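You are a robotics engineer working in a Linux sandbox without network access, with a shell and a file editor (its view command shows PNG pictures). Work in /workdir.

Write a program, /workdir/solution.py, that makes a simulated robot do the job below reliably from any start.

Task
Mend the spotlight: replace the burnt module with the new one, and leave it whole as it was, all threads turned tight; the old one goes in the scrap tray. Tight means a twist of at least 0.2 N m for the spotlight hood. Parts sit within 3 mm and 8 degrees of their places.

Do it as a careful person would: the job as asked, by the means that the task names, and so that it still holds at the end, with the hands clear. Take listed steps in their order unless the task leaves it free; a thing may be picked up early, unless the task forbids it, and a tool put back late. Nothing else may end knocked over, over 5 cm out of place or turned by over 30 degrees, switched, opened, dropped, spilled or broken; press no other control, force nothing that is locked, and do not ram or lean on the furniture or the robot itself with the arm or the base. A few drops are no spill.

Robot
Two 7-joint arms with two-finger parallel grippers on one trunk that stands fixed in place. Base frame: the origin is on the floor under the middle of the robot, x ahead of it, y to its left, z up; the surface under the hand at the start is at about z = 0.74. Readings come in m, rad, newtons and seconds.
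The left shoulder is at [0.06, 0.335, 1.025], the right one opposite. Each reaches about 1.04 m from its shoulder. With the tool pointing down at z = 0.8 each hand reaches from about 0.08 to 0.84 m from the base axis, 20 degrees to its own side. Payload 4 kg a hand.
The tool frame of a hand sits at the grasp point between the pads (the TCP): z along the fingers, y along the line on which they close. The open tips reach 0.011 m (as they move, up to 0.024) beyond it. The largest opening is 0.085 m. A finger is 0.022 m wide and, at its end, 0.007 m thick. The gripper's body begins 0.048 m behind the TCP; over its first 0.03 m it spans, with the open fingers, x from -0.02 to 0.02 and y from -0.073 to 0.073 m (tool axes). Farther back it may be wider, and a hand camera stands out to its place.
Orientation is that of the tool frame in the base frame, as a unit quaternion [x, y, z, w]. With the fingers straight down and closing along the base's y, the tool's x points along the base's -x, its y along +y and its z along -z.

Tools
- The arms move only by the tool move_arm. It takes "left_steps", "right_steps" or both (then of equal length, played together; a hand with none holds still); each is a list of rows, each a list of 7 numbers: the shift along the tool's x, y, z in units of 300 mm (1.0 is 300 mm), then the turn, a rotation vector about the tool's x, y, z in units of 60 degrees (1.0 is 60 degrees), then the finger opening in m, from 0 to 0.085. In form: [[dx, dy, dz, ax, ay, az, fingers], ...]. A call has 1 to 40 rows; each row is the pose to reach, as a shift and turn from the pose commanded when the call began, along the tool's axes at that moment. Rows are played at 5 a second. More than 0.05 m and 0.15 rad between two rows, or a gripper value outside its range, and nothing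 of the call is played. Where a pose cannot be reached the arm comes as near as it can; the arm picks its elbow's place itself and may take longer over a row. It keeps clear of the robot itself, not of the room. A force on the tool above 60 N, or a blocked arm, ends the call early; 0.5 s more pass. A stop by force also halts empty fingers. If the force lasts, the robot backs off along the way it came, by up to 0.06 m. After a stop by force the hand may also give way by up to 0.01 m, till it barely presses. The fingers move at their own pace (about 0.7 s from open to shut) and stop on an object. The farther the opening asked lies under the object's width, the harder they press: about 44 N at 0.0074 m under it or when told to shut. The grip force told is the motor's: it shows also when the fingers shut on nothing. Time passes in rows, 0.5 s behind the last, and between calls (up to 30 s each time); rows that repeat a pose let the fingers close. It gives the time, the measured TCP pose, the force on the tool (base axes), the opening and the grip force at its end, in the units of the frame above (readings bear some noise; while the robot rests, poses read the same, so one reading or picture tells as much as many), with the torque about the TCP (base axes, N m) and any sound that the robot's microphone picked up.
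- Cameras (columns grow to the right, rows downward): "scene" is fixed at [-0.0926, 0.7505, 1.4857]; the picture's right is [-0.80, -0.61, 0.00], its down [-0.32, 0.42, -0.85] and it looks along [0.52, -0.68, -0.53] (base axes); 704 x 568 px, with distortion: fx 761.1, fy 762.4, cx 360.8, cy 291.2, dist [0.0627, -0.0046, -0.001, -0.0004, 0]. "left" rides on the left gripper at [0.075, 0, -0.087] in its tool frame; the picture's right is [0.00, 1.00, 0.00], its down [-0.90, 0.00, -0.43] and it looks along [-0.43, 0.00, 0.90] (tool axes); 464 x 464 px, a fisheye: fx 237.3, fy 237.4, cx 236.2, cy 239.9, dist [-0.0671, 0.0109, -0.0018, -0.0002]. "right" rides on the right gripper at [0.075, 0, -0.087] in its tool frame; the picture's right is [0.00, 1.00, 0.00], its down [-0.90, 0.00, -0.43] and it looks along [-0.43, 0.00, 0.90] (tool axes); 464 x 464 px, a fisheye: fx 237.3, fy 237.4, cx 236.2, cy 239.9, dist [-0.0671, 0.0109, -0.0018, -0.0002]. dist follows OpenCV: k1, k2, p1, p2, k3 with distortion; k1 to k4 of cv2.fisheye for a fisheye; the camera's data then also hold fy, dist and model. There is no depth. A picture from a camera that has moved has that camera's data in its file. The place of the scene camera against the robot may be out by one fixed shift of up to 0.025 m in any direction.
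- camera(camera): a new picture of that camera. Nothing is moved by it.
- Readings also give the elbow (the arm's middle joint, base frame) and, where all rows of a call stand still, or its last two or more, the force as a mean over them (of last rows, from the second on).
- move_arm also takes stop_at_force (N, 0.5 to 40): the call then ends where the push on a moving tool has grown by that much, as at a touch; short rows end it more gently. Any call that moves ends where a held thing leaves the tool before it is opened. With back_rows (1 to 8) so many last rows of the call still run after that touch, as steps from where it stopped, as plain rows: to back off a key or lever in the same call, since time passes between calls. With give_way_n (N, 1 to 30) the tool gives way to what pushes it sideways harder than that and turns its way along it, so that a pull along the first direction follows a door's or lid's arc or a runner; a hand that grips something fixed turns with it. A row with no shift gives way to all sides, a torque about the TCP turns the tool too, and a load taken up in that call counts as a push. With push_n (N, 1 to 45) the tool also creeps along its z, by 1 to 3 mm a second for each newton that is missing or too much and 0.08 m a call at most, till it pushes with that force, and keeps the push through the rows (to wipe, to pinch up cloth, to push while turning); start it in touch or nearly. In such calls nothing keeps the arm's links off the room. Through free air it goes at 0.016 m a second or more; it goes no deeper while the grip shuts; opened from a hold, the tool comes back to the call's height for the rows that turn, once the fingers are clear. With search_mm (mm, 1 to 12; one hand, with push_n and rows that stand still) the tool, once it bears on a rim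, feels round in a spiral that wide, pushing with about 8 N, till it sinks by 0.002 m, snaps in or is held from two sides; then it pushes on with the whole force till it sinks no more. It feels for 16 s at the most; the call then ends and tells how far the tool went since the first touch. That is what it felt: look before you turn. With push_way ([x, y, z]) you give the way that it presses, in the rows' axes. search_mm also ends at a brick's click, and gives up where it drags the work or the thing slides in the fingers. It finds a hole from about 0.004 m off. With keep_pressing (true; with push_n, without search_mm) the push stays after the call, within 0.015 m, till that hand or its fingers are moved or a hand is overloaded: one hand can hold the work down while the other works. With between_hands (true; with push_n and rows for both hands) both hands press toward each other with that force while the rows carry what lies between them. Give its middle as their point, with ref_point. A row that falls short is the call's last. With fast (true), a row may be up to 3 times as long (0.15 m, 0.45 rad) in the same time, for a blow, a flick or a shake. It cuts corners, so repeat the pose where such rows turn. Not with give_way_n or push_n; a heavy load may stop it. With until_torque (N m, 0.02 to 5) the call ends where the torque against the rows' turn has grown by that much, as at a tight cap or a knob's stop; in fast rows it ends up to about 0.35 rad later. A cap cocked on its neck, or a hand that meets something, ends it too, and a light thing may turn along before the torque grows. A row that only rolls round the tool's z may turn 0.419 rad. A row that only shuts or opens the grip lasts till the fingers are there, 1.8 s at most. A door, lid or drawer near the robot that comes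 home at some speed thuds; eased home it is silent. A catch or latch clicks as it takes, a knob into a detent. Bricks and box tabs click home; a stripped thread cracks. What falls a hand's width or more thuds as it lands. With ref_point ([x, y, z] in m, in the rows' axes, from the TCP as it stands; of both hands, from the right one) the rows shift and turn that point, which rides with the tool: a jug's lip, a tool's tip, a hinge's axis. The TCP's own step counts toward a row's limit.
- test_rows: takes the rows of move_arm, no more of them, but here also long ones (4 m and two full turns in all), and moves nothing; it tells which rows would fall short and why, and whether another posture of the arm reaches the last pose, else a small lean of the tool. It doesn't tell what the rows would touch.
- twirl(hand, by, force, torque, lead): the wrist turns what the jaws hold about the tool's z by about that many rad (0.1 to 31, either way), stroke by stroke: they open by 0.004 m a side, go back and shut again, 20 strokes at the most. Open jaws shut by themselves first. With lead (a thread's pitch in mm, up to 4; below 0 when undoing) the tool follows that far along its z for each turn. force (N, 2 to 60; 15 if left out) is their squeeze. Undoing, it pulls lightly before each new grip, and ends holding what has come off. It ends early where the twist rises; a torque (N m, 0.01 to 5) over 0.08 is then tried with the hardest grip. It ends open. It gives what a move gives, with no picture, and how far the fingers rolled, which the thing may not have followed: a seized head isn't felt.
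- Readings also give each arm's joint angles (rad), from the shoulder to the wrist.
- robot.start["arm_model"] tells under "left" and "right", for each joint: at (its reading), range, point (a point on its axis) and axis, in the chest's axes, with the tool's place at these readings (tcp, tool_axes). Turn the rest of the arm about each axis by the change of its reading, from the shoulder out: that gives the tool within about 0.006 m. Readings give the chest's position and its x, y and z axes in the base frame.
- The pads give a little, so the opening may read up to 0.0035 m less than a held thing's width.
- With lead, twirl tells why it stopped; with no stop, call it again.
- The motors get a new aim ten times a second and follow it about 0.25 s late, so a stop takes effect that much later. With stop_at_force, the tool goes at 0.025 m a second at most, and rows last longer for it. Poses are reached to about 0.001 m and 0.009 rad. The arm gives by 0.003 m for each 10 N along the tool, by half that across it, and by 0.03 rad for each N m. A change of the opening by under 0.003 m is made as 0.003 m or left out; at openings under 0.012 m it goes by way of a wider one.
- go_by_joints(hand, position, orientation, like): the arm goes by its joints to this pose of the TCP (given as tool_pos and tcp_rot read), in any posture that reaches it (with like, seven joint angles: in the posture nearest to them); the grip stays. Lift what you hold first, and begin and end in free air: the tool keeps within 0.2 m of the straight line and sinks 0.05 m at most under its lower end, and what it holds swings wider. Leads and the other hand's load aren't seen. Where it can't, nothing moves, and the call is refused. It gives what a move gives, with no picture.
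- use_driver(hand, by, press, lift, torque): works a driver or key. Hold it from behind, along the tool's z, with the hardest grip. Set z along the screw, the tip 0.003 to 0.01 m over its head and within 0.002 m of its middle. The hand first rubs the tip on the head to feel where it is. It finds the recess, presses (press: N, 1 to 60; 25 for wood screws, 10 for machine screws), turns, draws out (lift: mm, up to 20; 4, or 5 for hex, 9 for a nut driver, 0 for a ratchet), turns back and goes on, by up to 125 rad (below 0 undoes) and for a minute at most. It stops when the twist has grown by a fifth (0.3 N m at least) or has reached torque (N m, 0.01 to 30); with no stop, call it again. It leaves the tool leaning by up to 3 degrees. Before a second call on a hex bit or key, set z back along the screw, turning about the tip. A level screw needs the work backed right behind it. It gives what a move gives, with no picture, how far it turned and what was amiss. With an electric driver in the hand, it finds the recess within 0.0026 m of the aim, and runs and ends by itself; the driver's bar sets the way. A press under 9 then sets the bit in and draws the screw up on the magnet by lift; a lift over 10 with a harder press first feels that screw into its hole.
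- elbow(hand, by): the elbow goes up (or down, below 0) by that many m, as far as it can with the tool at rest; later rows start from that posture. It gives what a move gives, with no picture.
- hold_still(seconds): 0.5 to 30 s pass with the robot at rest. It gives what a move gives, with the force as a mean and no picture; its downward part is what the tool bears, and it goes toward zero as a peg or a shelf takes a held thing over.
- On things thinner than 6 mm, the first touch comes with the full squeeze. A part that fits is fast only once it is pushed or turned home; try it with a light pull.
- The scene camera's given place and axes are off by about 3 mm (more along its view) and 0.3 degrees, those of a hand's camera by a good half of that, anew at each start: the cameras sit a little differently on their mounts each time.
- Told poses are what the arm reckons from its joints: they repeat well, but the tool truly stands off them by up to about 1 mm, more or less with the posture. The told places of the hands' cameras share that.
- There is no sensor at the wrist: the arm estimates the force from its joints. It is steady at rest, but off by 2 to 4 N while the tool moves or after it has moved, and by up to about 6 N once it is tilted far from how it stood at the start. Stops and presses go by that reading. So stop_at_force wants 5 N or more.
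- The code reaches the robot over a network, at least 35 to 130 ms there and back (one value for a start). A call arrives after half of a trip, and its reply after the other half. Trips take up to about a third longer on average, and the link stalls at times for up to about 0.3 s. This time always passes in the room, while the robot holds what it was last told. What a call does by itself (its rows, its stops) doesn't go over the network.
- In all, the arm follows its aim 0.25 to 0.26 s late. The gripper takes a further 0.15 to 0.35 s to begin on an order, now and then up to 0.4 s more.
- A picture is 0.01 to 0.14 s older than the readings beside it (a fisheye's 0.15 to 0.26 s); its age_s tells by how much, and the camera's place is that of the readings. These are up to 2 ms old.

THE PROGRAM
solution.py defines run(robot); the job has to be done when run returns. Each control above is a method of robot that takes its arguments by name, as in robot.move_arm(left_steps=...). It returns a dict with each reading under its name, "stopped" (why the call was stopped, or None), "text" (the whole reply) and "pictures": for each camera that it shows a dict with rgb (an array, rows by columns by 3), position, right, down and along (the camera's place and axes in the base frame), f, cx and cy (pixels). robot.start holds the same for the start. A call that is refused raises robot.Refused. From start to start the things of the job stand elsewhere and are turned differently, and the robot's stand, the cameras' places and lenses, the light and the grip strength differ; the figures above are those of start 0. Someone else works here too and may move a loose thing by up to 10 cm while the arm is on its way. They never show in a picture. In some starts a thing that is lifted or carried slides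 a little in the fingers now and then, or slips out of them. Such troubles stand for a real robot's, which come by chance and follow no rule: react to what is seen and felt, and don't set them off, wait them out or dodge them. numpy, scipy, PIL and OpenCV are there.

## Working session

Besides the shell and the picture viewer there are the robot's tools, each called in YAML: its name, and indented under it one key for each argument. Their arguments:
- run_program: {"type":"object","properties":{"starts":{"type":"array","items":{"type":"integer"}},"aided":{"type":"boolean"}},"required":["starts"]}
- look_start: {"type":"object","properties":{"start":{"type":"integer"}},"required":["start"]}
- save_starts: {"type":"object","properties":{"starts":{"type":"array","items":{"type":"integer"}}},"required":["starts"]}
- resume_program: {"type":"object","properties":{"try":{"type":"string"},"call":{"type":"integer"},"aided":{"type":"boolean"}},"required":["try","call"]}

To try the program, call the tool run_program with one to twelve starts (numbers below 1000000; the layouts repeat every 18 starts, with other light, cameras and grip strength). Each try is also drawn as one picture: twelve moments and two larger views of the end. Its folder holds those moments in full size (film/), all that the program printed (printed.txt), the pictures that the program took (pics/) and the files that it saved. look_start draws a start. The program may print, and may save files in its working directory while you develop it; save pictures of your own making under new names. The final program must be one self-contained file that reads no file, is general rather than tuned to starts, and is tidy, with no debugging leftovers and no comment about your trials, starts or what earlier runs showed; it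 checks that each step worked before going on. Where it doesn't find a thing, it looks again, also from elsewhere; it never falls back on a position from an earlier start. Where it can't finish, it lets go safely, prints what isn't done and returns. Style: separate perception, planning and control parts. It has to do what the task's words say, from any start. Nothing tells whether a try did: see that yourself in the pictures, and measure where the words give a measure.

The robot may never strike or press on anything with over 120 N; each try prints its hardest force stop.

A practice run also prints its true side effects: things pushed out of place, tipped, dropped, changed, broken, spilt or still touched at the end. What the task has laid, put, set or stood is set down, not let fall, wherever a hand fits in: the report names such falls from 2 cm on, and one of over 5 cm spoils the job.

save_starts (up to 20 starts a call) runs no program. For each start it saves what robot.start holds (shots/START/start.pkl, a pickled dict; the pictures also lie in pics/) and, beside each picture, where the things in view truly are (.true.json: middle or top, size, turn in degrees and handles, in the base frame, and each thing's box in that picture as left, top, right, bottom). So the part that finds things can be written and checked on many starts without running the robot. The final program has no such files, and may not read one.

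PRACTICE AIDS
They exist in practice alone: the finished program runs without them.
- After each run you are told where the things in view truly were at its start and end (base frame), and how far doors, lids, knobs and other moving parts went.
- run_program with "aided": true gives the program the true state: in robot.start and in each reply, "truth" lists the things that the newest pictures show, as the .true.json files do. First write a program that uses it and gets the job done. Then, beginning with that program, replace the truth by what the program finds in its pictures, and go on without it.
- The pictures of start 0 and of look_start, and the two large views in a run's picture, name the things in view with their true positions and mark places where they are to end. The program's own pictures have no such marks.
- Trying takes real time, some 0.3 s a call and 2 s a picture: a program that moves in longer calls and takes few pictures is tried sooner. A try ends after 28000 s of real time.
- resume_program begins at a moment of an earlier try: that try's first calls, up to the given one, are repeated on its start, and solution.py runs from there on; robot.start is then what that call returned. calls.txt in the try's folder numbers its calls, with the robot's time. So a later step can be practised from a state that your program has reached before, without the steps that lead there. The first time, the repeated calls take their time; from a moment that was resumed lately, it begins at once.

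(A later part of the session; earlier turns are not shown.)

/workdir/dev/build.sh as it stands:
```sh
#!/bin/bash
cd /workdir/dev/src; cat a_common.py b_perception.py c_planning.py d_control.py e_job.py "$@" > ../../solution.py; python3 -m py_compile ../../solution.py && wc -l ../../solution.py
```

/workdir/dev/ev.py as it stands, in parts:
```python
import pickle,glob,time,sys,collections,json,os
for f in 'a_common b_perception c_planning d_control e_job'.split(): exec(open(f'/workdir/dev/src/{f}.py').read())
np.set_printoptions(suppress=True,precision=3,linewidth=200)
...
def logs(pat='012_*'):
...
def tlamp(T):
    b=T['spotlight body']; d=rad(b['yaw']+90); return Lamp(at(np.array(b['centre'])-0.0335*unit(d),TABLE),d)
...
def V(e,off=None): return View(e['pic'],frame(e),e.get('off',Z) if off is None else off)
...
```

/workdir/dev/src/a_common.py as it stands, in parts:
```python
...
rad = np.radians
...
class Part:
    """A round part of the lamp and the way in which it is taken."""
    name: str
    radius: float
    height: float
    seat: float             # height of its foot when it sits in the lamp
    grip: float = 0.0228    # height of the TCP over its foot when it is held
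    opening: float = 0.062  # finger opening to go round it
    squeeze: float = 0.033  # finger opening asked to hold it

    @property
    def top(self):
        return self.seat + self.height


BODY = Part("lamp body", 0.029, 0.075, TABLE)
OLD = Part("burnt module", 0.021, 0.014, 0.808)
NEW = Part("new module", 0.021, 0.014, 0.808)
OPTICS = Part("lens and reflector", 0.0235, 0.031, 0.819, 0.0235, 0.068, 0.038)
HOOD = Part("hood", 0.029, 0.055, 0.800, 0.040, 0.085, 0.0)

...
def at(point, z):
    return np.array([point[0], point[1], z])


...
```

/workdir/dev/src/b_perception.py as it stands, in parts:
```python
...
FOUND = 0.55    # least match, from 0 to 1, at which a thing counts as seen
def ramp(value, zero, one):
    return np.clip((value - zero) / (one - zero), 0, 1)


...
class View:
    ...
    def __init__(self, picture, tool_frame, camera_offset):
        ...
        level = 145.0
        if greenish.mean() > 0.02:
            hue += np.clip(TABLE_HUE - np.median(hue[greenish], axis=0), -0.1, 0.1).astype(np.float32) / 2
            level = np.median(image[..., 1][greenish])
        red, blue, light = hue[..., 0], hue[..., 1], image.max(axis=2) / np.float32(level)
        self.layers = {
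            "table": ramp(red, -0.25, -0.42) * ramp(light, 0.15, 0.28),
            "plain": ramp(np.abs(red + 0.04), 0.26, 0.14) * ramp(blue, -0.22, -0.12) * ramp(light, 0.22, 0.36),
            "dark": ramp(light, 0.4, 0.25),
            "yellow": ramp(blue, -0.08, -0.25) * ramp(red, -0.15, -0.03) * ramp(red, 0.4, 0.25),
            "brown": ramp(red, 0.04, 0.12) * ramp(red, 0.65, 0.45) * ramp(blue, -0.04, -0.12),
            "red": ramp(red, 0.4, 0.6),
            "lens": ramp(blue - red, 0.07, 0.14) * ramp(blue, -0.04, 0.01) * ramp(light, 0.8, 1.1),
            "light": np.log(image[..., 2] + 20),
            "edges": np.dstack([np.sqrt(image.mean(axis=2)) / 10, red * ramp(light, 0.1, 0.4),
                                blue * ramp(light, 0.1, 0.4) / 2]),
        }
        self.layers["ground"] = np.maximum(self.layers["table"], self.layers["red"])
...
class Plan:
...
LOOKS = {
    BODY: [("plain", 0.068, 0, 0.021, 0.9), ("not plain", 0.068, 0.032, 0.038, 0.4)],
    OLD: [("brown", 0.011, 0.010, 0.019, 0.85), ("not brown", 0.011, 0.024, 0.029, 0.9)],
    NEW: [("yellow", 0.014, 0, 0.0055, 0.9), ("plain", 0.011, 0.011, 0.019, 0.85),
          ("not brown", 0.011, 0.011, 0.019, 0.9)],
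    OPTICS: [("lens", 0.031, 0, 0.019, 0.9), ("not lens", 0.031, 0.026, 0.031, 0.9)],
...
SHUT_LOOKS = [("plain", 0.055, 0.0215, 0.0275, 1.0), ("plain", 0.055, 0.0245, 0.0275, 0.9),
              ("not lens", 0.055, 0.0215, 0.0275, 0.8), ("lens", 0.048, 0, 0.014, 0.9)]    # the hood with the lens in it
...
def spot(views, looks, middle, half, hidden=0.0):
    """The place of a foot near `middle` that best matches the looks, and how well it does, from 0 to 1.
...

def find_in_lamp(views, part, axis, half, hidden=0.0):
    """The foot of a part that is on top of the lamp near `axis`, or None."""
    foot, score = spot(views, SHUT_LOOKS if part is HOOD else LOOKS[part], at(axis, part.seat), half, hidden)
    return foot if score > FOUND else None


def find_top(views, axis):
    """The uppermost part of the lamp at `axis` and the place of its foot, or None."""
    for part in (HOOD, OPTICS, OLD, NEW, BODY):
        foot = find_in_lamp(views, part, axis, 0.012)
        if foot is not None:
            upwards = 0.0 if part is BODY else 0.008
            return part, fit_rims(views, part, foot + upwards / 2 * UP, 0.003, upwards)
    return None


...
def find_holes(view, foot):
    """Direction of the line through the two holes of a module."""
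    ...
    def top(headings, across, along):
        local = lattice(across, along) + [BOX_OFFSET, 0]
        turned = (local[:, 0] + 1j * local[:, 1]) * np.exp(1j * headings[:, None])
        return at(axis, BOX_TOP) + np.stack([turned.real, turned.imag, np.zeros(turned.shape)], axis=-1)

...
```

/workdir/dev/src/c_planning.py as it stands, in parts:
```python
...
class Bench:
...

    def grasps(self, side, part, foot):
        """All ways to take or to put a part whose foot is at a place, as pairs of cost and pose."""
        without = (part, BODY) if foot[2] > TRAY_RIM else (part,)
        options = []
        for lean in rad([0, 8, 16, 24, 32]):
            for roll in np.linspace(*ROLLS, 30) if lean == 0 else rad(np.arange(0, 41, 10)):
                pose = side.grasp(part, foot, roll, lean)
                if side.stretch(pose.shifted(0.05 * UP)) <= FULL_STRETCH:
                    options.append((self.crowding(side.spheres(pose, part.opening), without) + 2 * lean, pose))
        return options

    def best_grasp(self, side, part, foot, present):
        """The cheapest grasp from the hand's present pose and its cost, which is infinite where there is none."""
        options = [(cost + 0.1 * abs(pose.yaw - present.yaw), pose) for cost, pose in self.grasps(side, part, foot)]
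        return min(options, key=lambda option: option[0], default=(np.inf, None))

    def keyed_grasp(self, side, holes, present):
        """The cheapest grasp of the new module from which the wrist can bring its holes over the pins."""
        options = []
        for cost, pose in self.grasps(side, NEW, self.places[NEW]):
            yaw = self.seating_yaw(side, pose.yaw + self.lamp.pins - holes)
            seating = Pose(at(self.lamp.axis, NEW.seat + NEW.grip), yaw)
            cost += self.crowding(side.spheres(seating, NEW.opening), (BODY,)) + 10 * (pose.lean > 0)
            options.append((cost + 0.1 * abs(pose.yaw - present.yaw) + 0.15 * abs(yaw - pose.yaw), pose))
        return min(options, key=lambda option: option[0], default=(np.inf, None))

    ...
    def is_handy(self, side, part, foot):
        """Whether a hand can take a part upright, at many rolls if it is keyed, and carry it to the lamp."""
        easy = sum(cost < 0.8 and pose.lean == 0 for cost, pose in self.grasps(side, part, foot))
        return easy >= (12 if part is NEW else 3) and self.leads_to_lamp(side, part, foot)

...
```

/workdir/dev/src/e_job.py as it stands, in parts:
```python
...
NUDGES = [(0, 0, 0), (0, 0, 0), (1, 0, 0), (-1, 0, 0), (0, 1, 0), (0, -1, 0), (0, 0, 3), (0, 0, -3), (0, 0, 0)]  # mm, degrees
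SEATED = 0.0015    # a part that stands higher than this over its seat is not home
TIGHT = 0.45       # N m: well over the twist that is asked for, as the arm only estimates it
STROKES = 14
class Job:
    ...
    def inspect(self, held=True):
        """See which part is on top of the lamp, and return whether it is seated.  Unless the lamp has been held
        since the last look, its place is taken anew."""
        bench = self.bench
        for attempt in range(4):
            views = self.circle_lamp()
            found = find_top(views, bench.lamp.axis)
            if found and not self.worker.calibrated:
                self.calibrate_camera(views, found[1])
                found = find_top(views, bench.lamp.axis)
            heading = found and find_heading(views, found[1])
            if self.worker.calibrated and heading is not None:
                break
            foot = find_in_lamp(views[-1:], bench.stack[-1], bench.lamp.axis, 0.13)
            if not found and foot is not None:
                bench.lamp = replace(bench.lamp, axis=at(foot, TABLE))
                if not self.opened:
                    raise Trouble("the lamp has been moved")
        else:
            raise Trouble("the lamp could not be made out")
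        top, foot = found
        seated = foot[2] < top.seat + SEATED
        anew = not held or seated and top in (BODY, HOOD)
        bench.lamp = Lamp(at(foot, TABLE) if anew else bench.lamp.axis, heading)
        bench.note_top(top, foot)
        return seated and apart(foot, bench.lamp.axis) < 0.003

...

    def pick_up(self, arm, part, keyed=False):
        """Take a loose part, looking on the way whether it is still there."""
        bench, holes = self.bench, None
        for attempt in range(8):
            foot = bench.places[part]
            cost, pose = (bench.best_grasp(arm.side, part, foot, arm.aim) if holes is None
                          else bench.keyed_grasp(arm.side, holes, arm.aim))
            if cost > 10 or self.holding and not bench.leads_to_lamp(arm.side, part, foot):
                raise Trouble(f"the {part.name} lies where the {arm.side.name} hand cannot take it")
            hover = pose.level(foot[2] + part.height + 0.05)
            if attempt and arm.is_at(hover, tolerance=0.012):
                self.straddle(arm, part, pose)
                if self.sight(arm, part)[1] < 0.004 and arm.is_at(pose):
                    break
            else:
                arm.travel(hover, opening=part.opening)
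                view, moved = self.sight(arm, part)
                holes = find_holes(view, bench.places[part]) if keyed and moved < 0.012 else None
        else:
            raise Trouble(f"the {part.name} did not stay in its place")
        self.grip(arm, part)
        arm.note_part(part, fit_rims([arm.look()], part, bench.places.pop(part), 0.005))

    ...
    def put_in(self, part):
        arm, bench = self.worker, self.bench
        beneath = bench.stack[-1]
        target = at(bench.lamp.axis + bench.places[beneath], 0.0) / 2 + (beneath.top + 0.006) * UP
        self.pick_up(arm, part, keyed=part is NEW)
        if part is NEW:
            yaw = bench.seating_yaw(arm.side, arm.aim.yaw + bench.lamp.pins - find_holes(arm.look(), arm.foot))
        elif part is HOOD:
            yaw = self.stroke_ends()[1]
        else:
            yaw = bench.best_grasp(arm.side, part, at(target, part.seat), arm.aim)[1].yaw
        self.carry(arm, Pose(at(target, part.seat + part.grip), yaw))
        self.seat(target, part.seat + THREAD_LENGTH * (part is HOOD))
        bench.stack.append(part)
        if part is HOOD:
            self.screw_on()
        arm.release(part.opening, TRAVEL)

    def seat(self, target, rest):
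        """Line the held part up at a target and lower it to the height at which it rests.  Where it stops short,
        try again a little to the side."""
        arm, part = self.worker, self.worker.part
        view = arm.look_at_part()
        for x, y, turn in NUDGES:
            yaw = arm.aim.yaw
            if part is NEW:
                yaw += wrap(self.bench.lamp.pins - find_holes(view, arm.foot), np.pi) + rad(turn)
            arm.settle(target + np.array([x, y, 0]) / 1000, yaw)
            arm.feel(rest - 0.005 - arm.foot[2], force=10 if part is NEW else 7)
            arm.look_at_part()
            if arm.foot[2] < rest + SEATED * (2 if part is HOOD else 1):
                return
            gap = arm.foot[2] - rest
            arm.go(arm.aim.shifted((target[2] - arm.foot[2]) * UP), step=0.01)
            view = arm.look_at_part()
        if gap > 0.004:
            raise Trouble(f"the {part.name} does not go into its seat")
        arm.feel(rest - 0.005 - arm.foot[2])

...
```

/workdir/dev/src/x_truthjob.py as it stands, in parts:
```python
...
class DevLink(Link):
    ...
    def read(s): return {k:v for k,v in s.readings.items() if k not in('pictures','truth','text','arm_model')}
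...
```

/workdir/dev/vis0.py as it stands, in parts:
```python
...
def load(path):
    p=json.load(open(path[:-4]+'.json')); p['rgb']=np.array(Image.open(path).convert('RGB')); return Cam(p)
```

```bash
cd /workdir; python3 - <<'E'
import pickle,numpy as np
from scipy.spatial.transform import Rotation as R
for c in pickle.load(open('runs/013_start6/calls.pkl','rb')):
    if 165<=c['n']<=175:
        F=R.from_quat(c['read']['right_tcp_rot']).as_matrix(); print(c['n'],round(np.degrees(np.arccos(-F[2,2])),1),round(np.degrees(np.arctan2(F[1,1],F[0,1]))-90))
E
grep -h "tighten\b" runs/013*/dev.txt | cut -c1-250; grep -h "inspect" runs/013_start{0,11}/dev.txt | cut -c1-200
```

```text
165 0.2 -28
166 8.0 15
167 8.0 15
168 8.1 15
169 8.0 15
170 8.0 15
171 8.0 15
172 8.0 15
173 8.0 15
174 0.4 -148
175 0.4 -148
 421 #185      tighten -0.22
 427 #191       -> tighten True -0.22 [0.27, 0.34, 0.29, 0.27, 0.54, 0.77] [-79.0, -79.0, -81.0, -81.0, -81.0, -81.0]
 499 #210      tighten -0.21
 506 #218       -> tighten True -0.21 [0.27, 0.48, 0.25, 0.28, 0.33, 0.34, 0.46, 0.57] [14.0, 13.0, 13.0, 13.0, 13.0, 12.0, 13.0, 13.0]
 476 #211      tighten -0.03
 480 #216       -> tighten True -0.03 [0.28, 0.32, 0.22, 0.53, 0.42] [201.0, 200.0, 199.0, 199.0, 199.0]
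  19 #12      -> inspect hood True dz 0.0 err [ 0.5 -0.3  0. ] off axis [0. 0.] axis [ 0.5385 -0.0623] hd 72.0 72.0
  40 #23    -> inspect hood True dz -0.2 err [ 0.2  0.1 -0.2] off axis [0. 0.] axis [ 0.5382 -0.0619] hd 72.0 72.0
 166 #69    -> inspect lens and reflector True dz -0.2 err [ 0.2 -0.6 -0.2] off axis [ 0.  -0.6] axis [ 0.5382 -0.0619] hd 71.8 72.0
 193 #83    -> inspect burnt module True dz 0.4 err [-0.4  0.5  0.4] off axis [-0.6 -0.6] axis [ 0.5382 -0.0619] hd 71.5 72.0
 219 #97    -> inspect lamp body True dz 0.0 err [ 0.1 -0.6  0. ] off axis [0. 0.] axis [ 0.5407 -0.0634] hd 72.2 72.0
 256 #122   -> inspect new module True dz 1.0 err [-0.  -0.2  1. ] off axis [0.3 0.2] axis [ 0.5407 -0.0634] hd 72.2 72.0
 290 #144   -> inspect lens and reflector True dz 0.2 err [-0.1 -0.6 -0.8] off axis [0.2 0.9] axis [ 0.5407 -0.0634] hd 72.2 72.0
 438 #198   -> inspect hood True dz 0.0 err [-0.  0.  0.] off axis [0. 0.] axis [ 0.54  -0.062] hd 71.5 72.0
  59 #24      -> inspect hood True dz 0.0 err [-0.2  0.2  0. ] off axis [0. 0.] axis [0.7118 0.1002] hd 20.2 21.0
  84 #35        -> inspect hood True dz -0.2 err [-0.1 -0.2 -0.2] off axis [0. 0.] axis [0.7129 0.1008] hd -51.5 -51.0
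 105 #46    -> inspect hood True dz 0.0 err [0.1 0.3 0. ] off axis [0. 0.] axis [0.7131 0.1013] hd -51.5 -52.0
 224 #87    -> inspect lens and reflector True dz 0.2 err [-0.  -0.   0.2] off axis [ 0.8 -1.3] axis [0.7131 0.1013] hd -51.0 -52.0
 253 #101   -> inspect burnt module True dz 0.2 err [0.4 0.1 0.2] off axis [ 1.3 -0.2] axis [0.7131 0.1013] hd -52.2 -52.0
 281 #115   -> inspect lamp body True dz 0.0 err [-0.  -0.4  0. ] off axis [0. 0.] axis [0.7133 0.101 ] hd -51.8 -52.0
 321 #142   -> inspect new module True dz 0.0 err [-0.3 -0.2  0. ] off axis [ 0.4 -0.1] axis [0.7133 0.101 ] hd -51.8 -52.0
 353 #163   -> inspect lens and reflector True dz 0.2 err [ 0.9 -0.3  0.2] off axis [ 0.6 -1.3] axis [0.7133 0.101 ] hd -51.2 -52.0
 516 #225   -> inspect hood True dz -0.2 err [ 0.8 -0.5 -0.2] off axis [0. 0.] axis [0.7138 0.1005] hd -52.0 -52.0
 548 #239     -> inspect hood True dz -0.2 err [ 0.6  0.4 -0.2] off axis [0. 0.] axis [0.7136 0.1004] hd 17.8 18.0
```

```bash
cd /workdir; python3 - <<'E'
import re
def sub(f,a,b):
    s=open('dev/src/'+f).read(); assert s.count(a)==1,(f,a,s.count(a)); open('dev/src/'+f,'w').write(s.replace(a,b))
sub('a_common.py','''    squeeze: float = 0.033  # finger opening asked to hold it
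''','''    squeeze: float = 0.033  # finger opening asked to hold it
    play: float = 0.0035    # if it is seen higher than this over its seat, it is not home
''')
sub('a_common.py','0.0235, 0.068, 0.038)','0.0235, 0.068, 0.038, 0.0015)')
sub('a_common.py','0.040, 0.085, 0.0)','0.040, 0.085, 0.0, 0.0015)')
sub('b_perception.py','''            "dark": ramp(light, 0.4, 0.25),
''','')
sub('c_planning.py','''    def grasps(self, side, part, foot):
''','''    def grasps(self, side, part, foot, upright=False):
''')
sub('c_planning.py','for lean in rad([0, 8, 16, 24, 32]):','for lean in rad([0] if upright else [0, 8, 16, 24, 32]):')
sub('c_planning.py','''    def best_grasp(self, side, part, foot, present):
''','''    def best_grasp(self, side, part, foot, present, upright=False):
''')
sub('c_planning.py','''        options = [(cost + 0.1 * abs(pose.yaw - present.yaw), pose) for cost, pose in self.grasps(side, part, foot)]
''','''        options = [(cost + 0.1 * abs(pose.yaw - present.yaw), pose)
                   for cost, pose in self.grasps(side, part, foot, upright)]
''')
sub('c_planning.py','for cost, pose in self.grasps(side, NEW, self.places[NEW]):','for cost, pose in self.grasps(side, NEW, self.places[NEW], upright=True):')
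sub('c_planning.py',', (BODY,)) + 10 * (pose.lean > 0)',', (BODY,))')
sub('c_planning.py','easy = sum(cost < 0.8 and pose.lean == 0 for cost, pose in self.grasps(side, part, foot))','easy = sum(cost < 0.8 for cost, pose in self.grasps(side, part, foot, upright=True))')
sub('e_job.py','''SEATED = 0.0015    # a part that stands higher than this over its seat is not home
''','')
sub('e_job.py','foot[2] < top.seat + SEATED','foot[2] < top.seat + top.play')
sub('e_job.py','''    def pick_up(self, arm, part, keyed=False):
        """Take a loose part, looking on the way whether it is still there."""''','''    def pick_up(self, arm, part, for_lamp=False):
        """Take a loose part, looking on the way whether it is still there.  For the lamp it is taken upright."""''')
sub('e_job.py','(bench.best_grasp(arm.side, part, foot, arm.aim) if holes is None','(bench.best_grasp(arm.side, part, foot, arm.aim, upright=for_lamp) if holes is None')
sub('e_job.py','if cost > 10 or self.holding and not','if cost > 10 or for_lamp and not')
sub('e_job.py','''                holes = find_holes(view, bench.places[part]) if keyed and moved < 0.012 else None
''','''                keyed = for_lamp and part is NEW and moved < 0.012
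                holes = find_holes(view, bench.places[part]) if keyed else None
''')
sub('e_job.py','''bench.best_grasp(arm.side, part, foot, arm.aim)
        if cost > 10 or pose.lean:''','''bench.best_grasp(arm.side, part, foot, arm.aim, upright=True)
        if cost > 10:''')
sub('e_job.py','self.pick_up(arm, part, keyed=part is NEW)','self.pick_up(arm, part, for_lamp=True)')
sub('e_job.py','at(target, part.seat), arm.aim)[1].yaw','at(target, part.seat), arm.aim, upright=True)[1].yaw')
sub('e_job.py','rest + SEATED * (2 if part is HOOD else 1)','rest + (0.003 if part is HOOD else part.play)')
E
cat > /tmp/t2.py <<'E'
exec(open('/workdir/dev/ev.py').read())
for r,L in logs('013_*'):
    es=[e for e in L if e['tag'].endswith('circle_lamp')]
    for i in range(0,len(es),3):
        vs=[V(e,es[-1]['off']) for e in es[i:i+3]]
        ax=tlamp(es[i]['known']).axis
        print(r,es[i]['n'],[(p.name[:6],round(spot(vs,SHUT_LOOKS if p is HOOD else LOOKS[p],at(ax,p.seat),0.012)[1],2)) for p in (HOOD,OPTICS,OLD,NEW,BODY)])
E
python3 /tmp/t2.py
```

```text
013_start0 8 [('hood', 1.0), ('lens a', 1.0), ('burnt ', 0.0), ('new mo', 0.0), ('lamp b', 0.93)]
013_start0 19 [('hood', 1.0), ('lens a', 1.0), ('burnt ', 0.0), ('new mo', 0.0), ('lamp b', 0.92)]
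013_start0 65 [('hood', 0.35), ('lens a', 1.0), ('burnt ', 0.0), ('new mo', 0.0), ('lamp b', 0.9)]
013_start0 79 [('hood', 0.0), ('lens a', 0.06), ('burnt ', 1.0), ('new mo', 0.34), ('lamp b', 0.44)]
013_start0 93 [('hood', 0.03), ('lens a', 0.1), ('burnt ', 0.0), ('new mo', 0.05), ('lamp b', 0.98)]
013_start0 118 [('hood', 0.0), ('lens a', 0.06), ('burnt ', 0.14), ('new mo', 1.0), ('lamp b', 0.91)]
013_start0 140 [('hood', 0.35), ('lens a', 1.0), ('burnt ', 0.0), ('new mo', 0.0), ('lamp b', 0.89)]
013_start0 194 [('hood', 1.0), ('lens a', 1.0), ('burnt ', 0.0), ('new mo', 0.0), ('lamp b', 0.92)]
013_start11 20 [('hood', 0.97), ('lens a', 0.94), ('burnt ', 0.0), ('new mo', 0.0), ('lamp b', 0.94)]
013_start11 31 [('hood', 0.97), ('lens a', 0.94), ('burnt ', 0.0), ('new mo', 0.0), ('lamp b', 0.93)]
013_start11 42 [('hood', 0.97), ('lens a', 0.94), ('burnt ', 0.0), ('new mo', 0.0), ('lamp b', 0.94)]
013_start11 83 [('hood', 0.4), ('lens a', 0.97), ('burnt ', 0.0), ('new mo', 0.0), ('lamp b', 0.87)]
013_start11 97 [('hood', 0.0), ('lens a', 0.01), ('burnt ', 1.0), ('new mo', 0.31), ('lamp b', 0.45)]
013_start11 111 [('hood', 0.03), ('lens a', 0.11), ('burnt ', 0.0), ('new mo', 0.05), ('lamp b', 0.98)]
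013_start11 138 [('hood', 0.0), ('lens a', 0.01), ('burnt ', 0.13), ('new mo', 1.0), ('lamp b', 0.92)]
013_start11 159 [('hood', 0.39), ('lens a', 0.97), ('burnt ', 0.0), ('new mo', 0.0), ('lamp b', 0.9)]
013_start11 221 [('hood', 1.0), ('lens a', 0.97), ('burnt ', 0.0), ('new mo', 0.0), ('lamp b', 0.94)]
013_start11 235 [('hood', 0.99), ('lens a', 0.96), ('burnt ', 0.0), ('new mo', 0.0), ('lamp b', 0.94)]
013_start6 20 [('hood', 1.0), ('lens a', 0.99), ('burnt ', 0.0), ('new mo', 0.0), ('lamp b', 0.94)]
013_start6 31 [('hood', 1.0), ('lens a', 0.99), ('burnt ', 0.0), ('new mo', 0.0), ('lamp b', 0.93)]
013_start6 42 [('hood', 1.0), ('lens a', 0.99), ('burnt ', 0.0), ('new mo', 0.0), ('lamp b', 0.9)]
013_start6 88 [('hood', 0.4), ('lens a', 1.0), ('burnt ', 0.0), ('new mo', 0.0), ('lamp b', 0.89)]
013_start6 103 [('hood', 0.0), ('lens a', 0.02), ('burnt ', 1.0), ('new mo', 0.34), ('lamp b', 0.47)]
013_start6 117 [('hood', 0.01), ('lens a', 0.03), ('burnt ', 0.0), ('new mo', 0.05), ('lamp b', 0.98)]
013_start6 140 [('hood', 0.0), ('lens a', 0.02), ('burnt ', 0.14), ('new mo', 1.0), ('lamp b', 0.92)]
013_start6 161 [('hood', 0.41), ('lens a', 1.0), ('burnt ', 0.0), ('new mo', 0.0), ('lamp b', 0.9)]
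013_start6 219 [('hood', 1.0), ('lens a', 0.99), ('burnt ', 0.0), ('new mo', 0.0), ('lamp b', 0.9)]
013_start6 233 [('hood', 1.0), ('lens a', 0.99), ('burnt ', 0.0), ('new mo', 0.0), ('lamp b', 0.94)]
```

```bash
cd /workdir; cat > dev/sub.py <<'E'
def sub(f,a,b):
    s=open('/workdir/dev/src/'+f).read(); assert s.count(a)==1,(f,a,s.count(a)); open('/workdir/dev/src/'+f,'w').write(s.replace(a,b))
E
python3 - <<'E'
exec(open('dev/sub.py').read())
sub('b_perception.py','def find_in_lamp(views, part, axis, half, hidden=0.0):','def find_in_lamp(views, part, axis, half, least=FOUND):')
sub('b_perception.py','''at(axis, part.seat), half, hidden)
    return foot if score > FOUND else None''','''at(axis, part.seat), half)
    return foot if score > least else None''')
sub('b_perception.py','find_in_lamp(views, part, axis, 0.012)','find_in_lamp(views, part, axis, 0.012, least=0.7)')
E
dev/build.sh x_dev.py
```

```text
1387 ../../solution.py
```

run_program:
  starts: [1,2,3,4,5,7,8,9,10,13,14,17]
  aided: true

```text
start 1: the program ran to its end; ended at 523 s after 251 calls; force stops 0; side effects: none; picture: runs/014_start1/film.png
truly, at the start (base frame, m): spotlight body middle [0.584, 0.048, 0.777], turned -39.0 degrees; module middle [0.541, -0.113, 0.747], turned -22.0 degrees; spotlight lens middle [0.563, 0.022, 0.844], turned -39.0 degrees; spotlight hood middle [0.563, 0.022, 0.827], turned -39.0 degrees; scrap tray top [0.582, 0.285, 0.744], turned -52.0 degrees; scrap tray middle [0.582, 0.285, 0.756], turned -52.0 degrees; leaflet middle [0.865, 0.103, 0.873], turned -94.0 degrees
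truly, at the end (base frame, m): spotlight body middle [0.582, 0.049, 0.777], turned -37.0 degrees; spotlight lens middle [0.562, 0.023, 0.844], turned -46.0 degrees; spotlight hood middle [0.562, 0.022, 0.827], turned 85.0 degrees; burnt module middle [0.58, 0.278, 0.751], turned -43.0 degrees; scrap tray top [0.582, 0.285, 0.744], turned -52.0 degrees; scrap tray middle [0.582, 0.285, 0.756], turned -52.0 degrees
The spotlight is mended, and the burnt module is in the scrap tray.

start 2: the program ran to its end; ended at 574 s after 269 calls; force stops 0; side effects: none; picture: runs/014_start2/film.png
truly, at the start (base frame, m): spotlight body middle [0.676, -0.018, 0.777], turned -46.0 degrees; module middle [0.624, -0.186, 0.747], turned -141.0 degrees; spotlight lens middle [0.652, -0.041, 0.844], turned -46.0 degrees; spotlight hood middle [0.652, -0.041, 0.827], turned -46.0 degrees; scrap tray top [0.859, 0.256, 0.744], turned -125.0 degrees
truly, at the end (base frame, m): spotlight body middle [0.675, -0.013, 0.777], turned -44.0 degrees; spotlight lens middle [0.651, -0.035, 0.844], turned -46.0 degrees; spotlight hood middle [0.652, -0.037, 0.827], turned -46.0 degrees; burnt module middle [0.852, 0.246, 0.751], turned -50.0 degrees; scrap tray top [0.859, 0.256, 0.744], turned -125.0 degrees
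The spotlight is mended, and the burnt module is in the scrap tray.

start 3: the program ran to its end; ended at 579 s after 303 calls; force stops 0; side effects: none; picture: runs/014_start3/film.png
truly, at the start (base frame, m): spotlight body middle [0.621, -0.199, 0.777], turned -39.0 degrees; module middle [0.65, -0.066, 0.747], turned -91.0 degrees; spotlight lens middle [0.6, -0.225, 0.844], turned -39.0 degrees; spotlight hood middle [0.6, -0.225, 0.827], turned -39.0 degrees; scrap tray top [0.601, 0.232, 0.744], turned -110.0 degrees; scrap tray middle [0.601, 0.232, 0.756], turned -110.0 degrees
truly, at the end (base frame, m): spotlight body middle [0.619, -0.199, 0.777], turned -39.0 degrees; module middle [0.597, -0.224, 0.815], turned -39.0 degrees; spotlight lens middle [0.597, -0.223, 0.844], turned 131.0 degrees; spotlight hood middle [0.598, -0.225, 0.827], turned 150.0 degrees; burnt module middle [0.379, -0.249, 0.747], turned -36.0 degrees; scrap tray top [0.601, 0.232, 0.744], turned -110.0 degrees
Interrupted: the left hand did not get to [ 0.38  -0.25   0.804].
Interrupted: the right hand did not get to [ 0.598 -0.225  0.905].
Interrupted: the right hand did not get to [ 0.598 -0.225  0.905].
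Interrupted: the right hand did not get to [ 0.598 -0.225  0.905].
Interrupted: the right hand did not get to [ 0.598 -0.225  0.905].
Interrupted: the right hand did not get to [ 0.598 -0.225  0.905].
Interrupted: the right hand did not get to [ 0.598 -0.225  0.905].
Interrupted: the right hand did not get to [ 0.598 -0.225  0.905].
Not done: put the burnt module in the tray.

start 4: the program ran to its end; ended at 555 s after 241 calls; force stops 0; side effects: none; picture: runs/014_start4/film.png
truly, at the start (base frame, m): spotlight body middle [0.711, -0.113, 0.777], turned -78.0 degrees; module middle [0.45, -0.104, 0.747], turned -32.0 degrees; spotlight lens middle [0.678, -0.12, 0.844], turned -78.0 degrees; spotlight hood middle [0.678, -0.12, 0.827], turned -78.0 degrees; scrap tray top [0.692, 0.117, 0.744], turned 105.0 degrees; scrap tray middle [0.692, 0.117, 0.756], turned 105.0 degrees
truly, at the end (base frame, m): spotlight body middle [0.71, -0.11, 0.777], turned -72.0 degrees; spotlight lens middle [0.678, -0.119, 0.844], turned -73.0 degrees; spotlight hood middle [0.678, -0.121, 0.827], turned 57.0 degrees; burnt module middle [0.683, 0.114, 0.751], turned -107.0 degrees; scrap tray top [0.692, 0.117, 0.744], turned 105.0 degrees
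The spotlight is mended, and the burnt module is in the scrap tray.

start 5: the program ran to its end; ended at 537 s after 241 calls; force stops 0; side effects: none; picture: runs/014_start5/film.png
truly, at the start (base frame, m): spotlight body middle [0.541, -0.038, 0.777], turned -76.0 degrees; module middle [0.695, -0.174, 0.747], turned -179.0 degrees; spotlight lens middle [0.508, -0.046, 0.844], turned -76.0 degrees; spotlight hood middle [0.508, -0.046, 0.827], turned -76.0 degrees; scrap tray top [0.614, 0.273, 0.744], turned -125.0 degrees; scrap tray middle [0.614, 0.273, 0.756], turned -125.0 degrees; leaflet middle [0.872, 0.003, 0.873], turned -89.0 degrees
truly, at the end (base frame, m): spotlight body middle [0.541, -0.035, 0.777], turned -76.0 degrees; spotlight lens middle [0.51, -0.043, 0.844], turned -76.0 degrees; spotlight hood middle [0.508, -0.044, 0.827], turned -73.0 degrees; burnt module middle [0.611, 0.267, 0.751], turned -24.0 degrees; scrap tray top [0.614, 0.273, 0.744], turned -125.0 degrees; scrap tray middle [0.614, 0.273, 0.756], turned -125.0 degrees
The spotlight is mended, and the burnt module is in the scrap tray.

start 7: the program ran to its end; ended at 558 s after 258 calls; force stops 0; side effects: none; picture: runs/014_start7/film.png
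truly, at the start (base frame, m): spotlight body middle [0.544, -0.004, 0.777], turned -126.0 degrees; module middle [0.562, -0.161, 0.747], turned 108.0 degrees; spotlight lens middle [0.517, 0.015, 0.844], turned -126.0 degrees; spotlight hood middle [0.517, 0.015, 0.827], turned -126.0 degrees; scrap tray top [0.553, 0.267, 0.744], turned -54.0 degrees; scrap tray middle [0.553, 0.267, 0.756], turned -54.0 degrees; leaflet middle [0.831, -0.05, 0.873], turned -87.0 degrees
truly, at the end (base frame, m): spotlight body middle [0.544, -0.004, 0.777], turned -128.0 degrees; spotlight lens middle [0.518, 0.017, 0.844], turned 92.0 degrees; spotlight hood middle [0.518, 0.016, 0.828], turned -76.0 degrees; burnt module middle [0.547, 0.264, 0.751], turned -176.0 degrees; scrap tray top [0.553, 0.267, 0.744], turned -54.0 degrees; scrap tray middle [0.553, 0.267, 0.756], turned -54.0 degrees
The spotlight is mended, and the burnt module is in the scrap tray.

start 8: the program ran to its end; ended at 552 s after 263 calls; force stops 0; side effects: none; picture: runs/014_start8/film.png
truly, at the start (base frame, m): spotlight body middle [0.576, -0.019, 0.777], turned -161.0 degrees; module middle [0.742, 0.043, 0.747], turned 110.0 degrees; spotlight lens middle [0.565, 0.012, 0.844], turned -161.0 degrees; spotlight hood middle [0.565, 0.012, 0.827], turned -161.0 degrees; scrap tray top [0.664, 0.264, 0.744], turned -64.0 degrees; scrap tray middle [0.664, 0.264, 0.756], turned -64.0 degrees
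truly, at the end (base frame, m): spotlight body middle [0.575, -0.019, 0.777], turned -162.0 degrees; spotlight lens middle [0.566, 0.011, 0.844], turned -172.0 degrees; spotlight hood middle [0.564, 0.012, 0.827], turned -161.0 degrees; burnt module middle [0.661, 0.261, 0.751], turned -159.0 degrees; scrap tray top [0.664, 0.264, 0.744], turned -64.0 degrees; scrap tray middle [0.664, 0.264, 0.756], turned -64.0 degrees
Interrupted: the burnt module slipped out of the fingers.
The spotlight is mended, and the burnt module is in the scrap tray.

start 9: the program ran to its end; ended at 584 s after 277 calls; force stops 0; side effects: none; picture: runs/014_start9/film.png
truly, at the start (base frame, m): spotlight body middle [0.682, -0.108, 0.777], turned -101.0 degrees; module middle [0.569, -0.371, 0.747], turned -38.0 degrees; spotlight lens middle [0.649, -0.102, 0.844], turned -101.0 degrees; spotlight hood middle [0.649, -0.102, 0.827], turned -101.0 degrees; scrap tray top [0.587, 0.169, 0.744], turned -85.0 degrees; scrap tray middle [0.587, 0.169, 0.756], turned -85.0 degrees
truly, at the end (base frame, m): spotlight body middle [0.681, -0.104, 0.777], turned -96.0 degrees; spotlight lens middle [0.648, -0.101, 0.844], turned -97.0 degrees; spotlight hood middle [0.648, -0.1, 0.827], turned -4.0 degrees; burnt module middle [0.586, 0.167, 0.751], turned -104.0 degrees; scrap tray top [0.587, 0.169, 0.744], turned -85.0 degrees; scrap tray middle [0.587, 0.169, 0.756], turned -85.0 degrees
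The spotlight is mended, and the burnt module is in the scrap tray.

start 10: the program ran to its end; ended at 662 s after 308 calls; force stops 0; side effects: none; picture: runs/014_start10/film.png
truly, at the start (base frame, m): spotlight body middle [0.682, 0.033, 0.777], turned -93.0 degrees; module middle [0.737, -0.116, 0.747], turned -115.0 degrees; spotlight lens middle [0.649, 0.034, 0.844], turned -93.0 degrees; spotlight hood middle [0.649, 0.034, 0.827], turned -93.0 degrees; scrap tray top [0.757, 0.233, 0.744], turned -60.0 degrees; scrap tray middle [0.757, 0.233, 0.756], turned -60.0 degrees
truly, at the end (base frame, m): spotlight body middle [0.68, 0.026, 0.777], turned -98.0 degrees; spotlight lens middle [0.647, 0.03, 0.844], turned -97.0 degrees; spotlight hood middle [0.647, 0.03, 0.828], turned -85.0 degrees; burnt module middle [0.753, 0.23, 0.751], turned 175.0 degrees; scrap tray top [0.757, 0.233, 0.744], turned -60.0 degrees
Interrupted: the hood slipped out of the fingers.
The spotlight is mended, and the burnt module is in the scrap tray.

start 13: the program ran to its end; ended at 552 s after 260 calls; force stops 0; side effects: none; picture: runs/014_start13/film.png
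truly, at the start (base frame, m): spotlight body middle [0.512, -0.009, 0.777], turned -102.0 degrees; module middle [0.614, -0.251, 0.747], turned 7.0 degrees; spotlight lens middle [0.479, -0.002, 0.844], turned -102.0 degrees; spotlight hood middle [0.479, -0.002, 0.827], turned -102.0 degrees; scrap tray top [0.5, 0.163, 0.744], turned -98.0 degrees; scrap tray middle [0.5, 0.163, 0.756], turned -98.0 degrees; leaflet middle [0.803, -0.087, 0.873], turned -80.0 degrees
truly, at the end (base frame, m): spotlight body middle [0.507, -0.013, 0.777], turned -107.0 degrees; spotlight lens middle [0.477, -0.003, 0.844], turned -107.0 degrees; spotlight hood middle [0.475, -0.003, 0.828], turned 13.0 degrees; burnt module middle [0.498, 0.162, 0.751], turned -54.0 degrees; scrap tray top [0.5, 0.163, 0.744], turned -98.0 degrees; scrap tray middle [0.5, 0.163, 0.756], turned -98.0 degrees
The spotlight is mended, and the burnt module is in the scrap tray.

start 14: the program ran to its end; ended at 1016 s after 543 calls; force stops 0; side effects: none; picture: runs/014_start14/film.png
truly, at the start (base frame, m): spotlight body middle [0.526, -0.075, 0.777], turned -157.0 degrees; module middle [0.721, -0.149, 0.747], turned 31.0 degrees; spotlight lens middle [0.513, -0.044, 0.844], turned -157.0 degrees; spotlight hood middle [0.513, -0.044, 0.827], turned -157.0 degrees; scrap tray top [0.639, 0.159, 0.744], turned -91.0 degrees; scrap tray middle [0.639, 0.159, 0.756], turned -91.0 degrees
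truly, at the end (base frame, m): spotlight body middle [0.527, -0.076, 0.777], turned -160.0 degrees; module middle [0.515, -0.045, 0.815], turned 20.0 degrees; reflector middle [0.53, 0.063, 0.764], turned -106.0 degrees; spotlight lens middle [0.6, 0.045, 0.746], turned -179.0 degrees; spotlight hood middle [0.484, 0.075, 0.767], turned -75.0 degrees; burnt module middle [0.409, -0.025, 0.747], turned 157.0 degrees; scrap tray top [0.639, 0.159, 0.744], turned -91.0 degrees; scrap tray middle [0.639, 0.159, 0.756], turned -91.0 degrees
Interrupted: something is in the way under the lens and reflector.
Interrupted: the lens and reflector did not stay in its place.
Interrupted: the lens and reflector did not stay in its place.
Interrupted: the lens and reflector did not stay in its place.
Interrupted: the lens and reflector did not stay in its place.
Interrupted: the lens and reflector did not stay in its place.
Interrupted: the lens and reflector did not stay in its place.
Interrupted: the lens and reflector did not stay in its place.
Not done: close the lamp and tighten its hood; put the burnt module in the tray.

start 17: the program ran to its end; ended at 540 s after 251 calls; force stops 0; side effects: none; picture: runs/014_start17/film.png
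truly, at the start (base frame, m): spotlight body middle [0.635, -0.034, 0.777], turned -103.0 degrees; module middle [0.495, -0.183, 0.747], turned -26.0 degrees; spotlight lens middle [0.602, -0.026, 0.844], turned -103.0 degrees; spotlight hood middle [0.602, -0.026, 0.827], turned -103.0 degrees; scrap tray top [0.681, 0.23, 0.744], turned -126.0 degrees; scrap tray middle [0.681, 0.23, 0.756], turned -126.0 degrees
truly, at the end (base frame, m): spotlight body middle [0.632, -0.031, 0.777], turned -101.0 degrees; spotlight lens middle [0.6, -0.024, 0.844], turned -81.0 degrees; spotlight hood middle [0.599, -0.024, 0.827], turned 20.0 degrees; burnt module middle [0.678, 0.225, 0.751], turned 14.0 degrees; scrap tray top [0.681, 0.23, 0.744], turned -126.0 degrees; scrap tray middle [0.681, 0.23, 0.756], turned -126.0 degrees
The spotlight is mended, and the burnt module is in the scrap tray.
```

```bash
cd /workdir; cut -c1-230 runs/014_start3/dev.txt | tail -n +1 | awk 'NR<=12 || /#2[0-9][0-9]|#3[0-9][0-9]|burnt|TROUBLE/' | head -70
```

```text
   0 #0    find_things
   8 #4     -> find_things right [51. 51.] [-1.9 -1.   0. ] [-0. -2.  0.]
   8 #4    make_ready
   8 #4      shift new module 
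  14 #6        pick_up right new module
  21 #10          -> sight new module moved 99.1 [0.6891 0.0231 0.74  ] err [-0.9  1.1  0. ]
  24 #12          -> sight new module moved 1.2 [0.6883 0.0222 0.74  ] err [-1.7  0.2  0. ]
  28 #15          -> sight new module moved 0.5 [0.6885 0.0227 0.74  ] err [-1.5  0.7  0. ]
  30 #17       carry right [ 0.438 -0.175  0.763] y-7 l8
  44 #19       set_down right
  46 #21          -> look_at_part new module foot [ 0.4396 -0.1747  0.7405] err [-1.4  0.3  0.5] in hand [ 1.4 -0.3 23.2] tilt 0 holes err -2.4
  58 #28        -> calibrate_camera True [-1.9039  0.3492  0.3994]
 235 #98    -> inspect burnt module True dz 0.4 err [0.7 0.1 0.4] off axis [-0.2  0.5] axis [ 0.5989 -0.2264] hd 50.5 51.0
 235 #98   take_out burnt module
 250 #105       -> look_at_part burnt module foot [ 0.38   -0.2498  0.7376] err [ 1.  -0.8 -2.4] in hand [-0.1  0.  25.8] tilt 0
 477 #224       -> tighten False 0.1 [-0.03, -0.05, 0.03, 0.07, 0.1, 0.04, 0.15, 0.05, -0.05, 0.0, 0.03, 0.09, 0.07, 0.14, 0.15, 0.1, 0.11, 0.18, 0.11, 0.1, -0.08, 0.08, -0.07, 0.01, 0.05, 0.0, -0.03, 0.01, -0.03, -0.03] [72.0, 71
 492 #228      STOP stopped in row 21 (right hand): the torque grew by the amount asked; the commanded pose is now the measured one
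 498 #230      tighten 0.13
 511 #243       -> tighten True 0.13 [0.07, -0.11, 0.05, -0.1, -0.02, 0.02, -0.03, -0.06, -0.02, -0.06, -0.06, 0.14, 0.08, 0.1, 0.16, 0.12, 0.12, 0.36, 0.36, 0.37, 0.36, 0.33, 0.53, 0.54] [55.0, 54.0, 54.0, 53.0, 52.0, 51.0, 50.0,
 522 #250   -> inspect hood True dz 0.2 err [0.2 0.1 0.2] off axis [0. 0.] axis [ 0.5982 -0.2249] hd 50.5 51.0
 522 #250  release_lamp
 530 #253  scrap
 536 #255    pick_up left burnt module
 542 #257      TROUBLE in pick_up the left hand did not get to [ 0.38  -0.25   0.804]
 542 #257    TROUBLE in scrap the left hand did not get to [ 0.38  -0.25   0.804]
 542 #257  let_go
 548 #263    TROUBLE in inspect the right hand did not get to [ 0.598 -0.225  0.905]
 548 #263  let_go
 552 #269    TROUBLE in inspect the right hand did not get to [ 0.598 -0.225  0.905]
 552 #269  let_go
 557 #275    TROUBLE in inspect the right hand did not get to [ 0.598 -0.225  0.905]
 557 #275  let_go
 562 #281    TROUBLE in inspect the right hand did not get to [ 0.598 -0.225  0.905]
 562 #281  let_go
 566 #287    TROUBLE in inspect the right hand did not get to [ 0.598 -0.225  0.905]
 566 #287  let_go
 571 #293    TROUBLE in inspect the right hand did not get to [ 0.598 -0.225  0.905]
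 571 #293  let_go
 576 #299    TROUBLE in inspect the right hand did not get to [ 0.598 -0.225  0.905]
 576 #299  let_go
 579 #303  end [('spotlight body', [0.619, -0.199, 0.777], -39.0, 0), ('module', [0.597, -0.224, 0.815], -39.0, 0), ('spotlight lens', [0.597, -0.223, 0.844], 131.0, 0), ('spotlight hood', [0.598, -0.225, 0.827], 150.0, 0), ('scra
```

```bash
cd /workdir; cut -c1-230 runs/014_start14/dev.txt | head -75
```

```text
   0 #0    find_things
   4 #4     -> find_things left [-66.75 -66.75] [-2.9  0.2  0. ] [-3. -1.  0.]
   4 #4    make_ready
   4 #4      shift new module 
  10 #6        pick_up right new module
  14 #8           -> sight new module moved 2.2 [ 0.7201 -0.1508  0.74  ] err [-0.9 -1.8  0. ]
  18 #11          -> sight new module moved 0.9 [ 0.721 -0.151  0.74 ] err [ 0. -2.  0.]
  20 #13       carry right [ 0.635 -0.025  0.763] y-62 l0
  26 #15       set_down right
  29 #17          -> look_at_part new module foot [ 0.6347 -0.0263  0.7406] err [-1.3 -1.3  0.6] in hand [-0.9 -1.3 22.4] tilt 0 holes err 0.5
  46 #26        -> calibrate_camera True [-3.4536 -0.9819  1.9987]
  46 #26      -> inspect hood True dz 0.2 err [ 0.6 -0.1  0.2] off axis [0. 0.] axis [ 0.5136 -0.0441] hd -67.2 -67.0
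  46 #26     hold_lamp
  68 #37    -> inspect hood True dz 0.4 err [-0.3 -0.2  0.4] off axis [0. 0.] axis [ 0.5137 -0.0442] hd -67.2 -67.0
  68 #37   take_out hood
  78 #40     unscrew 0.00039999999999995595
 158 #68     carry left [0.425 0.005 0.78 ] y-22 l0
 172 #71     set_down left
 174 #73        -> look_at_part hood foot [0.4251 0.0057 0.7406] err [-0.9  0.7  0.6] in hand [ 0.1  0.1 40.4] tilt 0
 185 #80    -> inspect lens and reflector True dz 0.4 err [-0.1 -0.4  0.4] off axis [0.2 0.8] axis [ 0.5137 -0.0442] hd -67.2 -67.0
 185 #80   take_out lens and reflector
 193 #83     carry left [0.515 0.065 0.764] y249 l0
 198 #86     set_down left
 199 #88        -> look_at_part lens and reflector foot [0.5164 0.0676 0.7747] err [  2.4   3.6 -20.3] in hand [ 0.1  0.  30.3] tilt 0
 200 #90        -> look_at_part lens and reflector foot [0.5163 0.0669 0.7736] err [  2.3   3.9 -21.4] in hand [ 0.1  0.  31.5] tilt 0
 202 #92        -> look_at_part lens and reflector foot [0.5164 0.067  0.7738] err [  2.4   4.  -21.2] in hand [ 0.1  0.  31.3] tilt 0
 202 #92       TROUBLE in set_down something is in the way under the lens and reflector
 202 #92     TROUBLE in take_out something is in the way under the lens and reflector
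 202 #92   let_go
 202 #92     carry left [0.515 0.065 0.764] y249 l0
 205 #94       TROUBLE in carry the lens and reflector slipped out of the fingers
 220 #99     release_lamp
 236 #108   -> inspect burnt module True dz 0.2 err [-0.3 -0.3  0.2] off axis [0. 0.] axis [ 0.5137 -0.0433] hd -67.2 -67.0
 236 #108  find_loose_parts
 250 #115  make_ready
 264 #123     -> inspect burnt module True dz 0.2 err [-0.3 -0.4  0.2] off axis [0. 0.] axis [ 0.5137 -0.0434] hd -67.2 -67.0
 264 #123    hold_lamp
 286 #134   -> inspect burnt module True dz 1.0 err [-0.1 -0.6  1. ] off axis [0. 0.] axis [ 0.5139 -0.0436] hd -67.2 -67.0
 286 #134  take_out burnt module
 293 #137    carry left [ 0.41  -0.025  0.763] y-36 l0
 297 #139    set_down left
 299 #141       -> look_at_part burnt module foot [ 0.4096 -0.0253  0.7399] err [ 0.6 -0.3 -0.1] in hand [ 0.   0.1 23.8] tilt 0
 312 #148   -> inspect lamp body True dz 0.0 err [ 1.  -0.5  0. ] off axis [0. 0.] axis [ 0.5139 -0.0437] hd -67.5 -67.0
 312 #148  put_in new module
 312 #148    pick_up left new module
 315 #150       -> sight new module moved 1.6 [ 0.6356 -0.0259  0.74  ] err [-0.4 -0.9  0. ]
 318 #152       -> sight new module moved 0.4 [ 0.6356 -0.0255  0.74  ] err [-0.4 -0.5  0. ]
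 322 #155       -> sight new module moved 0.3 [ 0.6358 -0.0257  0.74  ] err [-0.2 -0.7  0. ]
 324 #158    carry left [ 0.514 -0.044  0.831] y211 l0
 329 #160    seat [ 0.5139 -0.0437  0.821 ] 0.808
 329 #161       -> look_at_part new module foot [ 0.514  -0.0432  0.8348] err [ 0.  -0.2  0.8] in hand [ 0.5 -0.1 23.2] tilt 0 holes err -0.3
 336 #167       -> look_at_part new module foot [ 0.5144 -0.0437  0.8082] err [0.4 0.3 0.2] in hand [ 0.5 -0.1 23. ] tilt 0 holes err -0.3
 347 #174   -> inspect new module True dz 2.0 err [0.2 0.1 2. ] off axis [ 0.3 -0.2] axis [ 0.5139 -0.0437] hd -67.8 -67.0
 347 #174  put_in lens and reflector
 347 #174    pick_up left lens and reflector
 352 #176       -> sight lens and reflector moved 14.4 [0.5974 0.0367 0.74  ] err [-2.6 -8.3 18. ]
 354 #178       -> sight lens and reflector moved 2.7 [0.5981 0.0341 0.74  ] err [ -1.9 -10.9  18. ]
 358 #181       -> sight lens and reflector moved 7.5 [0.5957 0.027  0.74  ] err [ -4.3 -18.   18. ]
 360 #183       -> sight lens and reflector moved 9.2 [0.6027 0.0329 0.74  ] err [  2.7 -12.1  18. ]
 365 #186       -> sight lens and reflector moved 6.8 [0.6064 0.0272 0.74  ] err [  6.4 -17.8  18. ]
 367 #188       -> sight lens and reflector moved 8.6 [0.5996 0.0324 0.74  ] err [ -0.4 -12.6  18. ]
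 372 #191       -> sight lens and reflector moved 6.4 [0.5963 0.0269 0.74  ] err [ -3.7 -18.1  18. ]
 374 #193       -> sight lens and reflector moved 8.8 [0.6028 0.0328 0.74  ] err [  2.8 -12.2  18. ]
 374 #193      TROUBLE in pick_up the lens and reflector did not stay in its place
 374 #193    TROUBLE in put_in the lens and reflector did not stay in its place
 374 #193  let_go
 383 #196    release_lamp
 401 #205   -> inspect new module True dz 1.4 err [-0.   0.2  1.4] off axis [0. 0.] axis [ 0.514  -0.0438] hd -67.8 -67.0
 401 #205  find_loose_parts
 414 #212  make_ready
 428 #220     -> inspect new module True dz 1.2 err [-0.   0.3  1.2] off axis [0. 0.] axis [ 0.514  -0.0437] hd -67.8 -67.0
 428 #220    hold_lamp
 450 #231   -> inspect new module True dz 1.8 err [0.3 0.2 1.8] off axis [0. 0.] axis [ 0.5143 -0.0438] hd -67.8 -67.0
 450 #231  put_in lens and reflector
 450 #231    pick_up left lens and reflector
```

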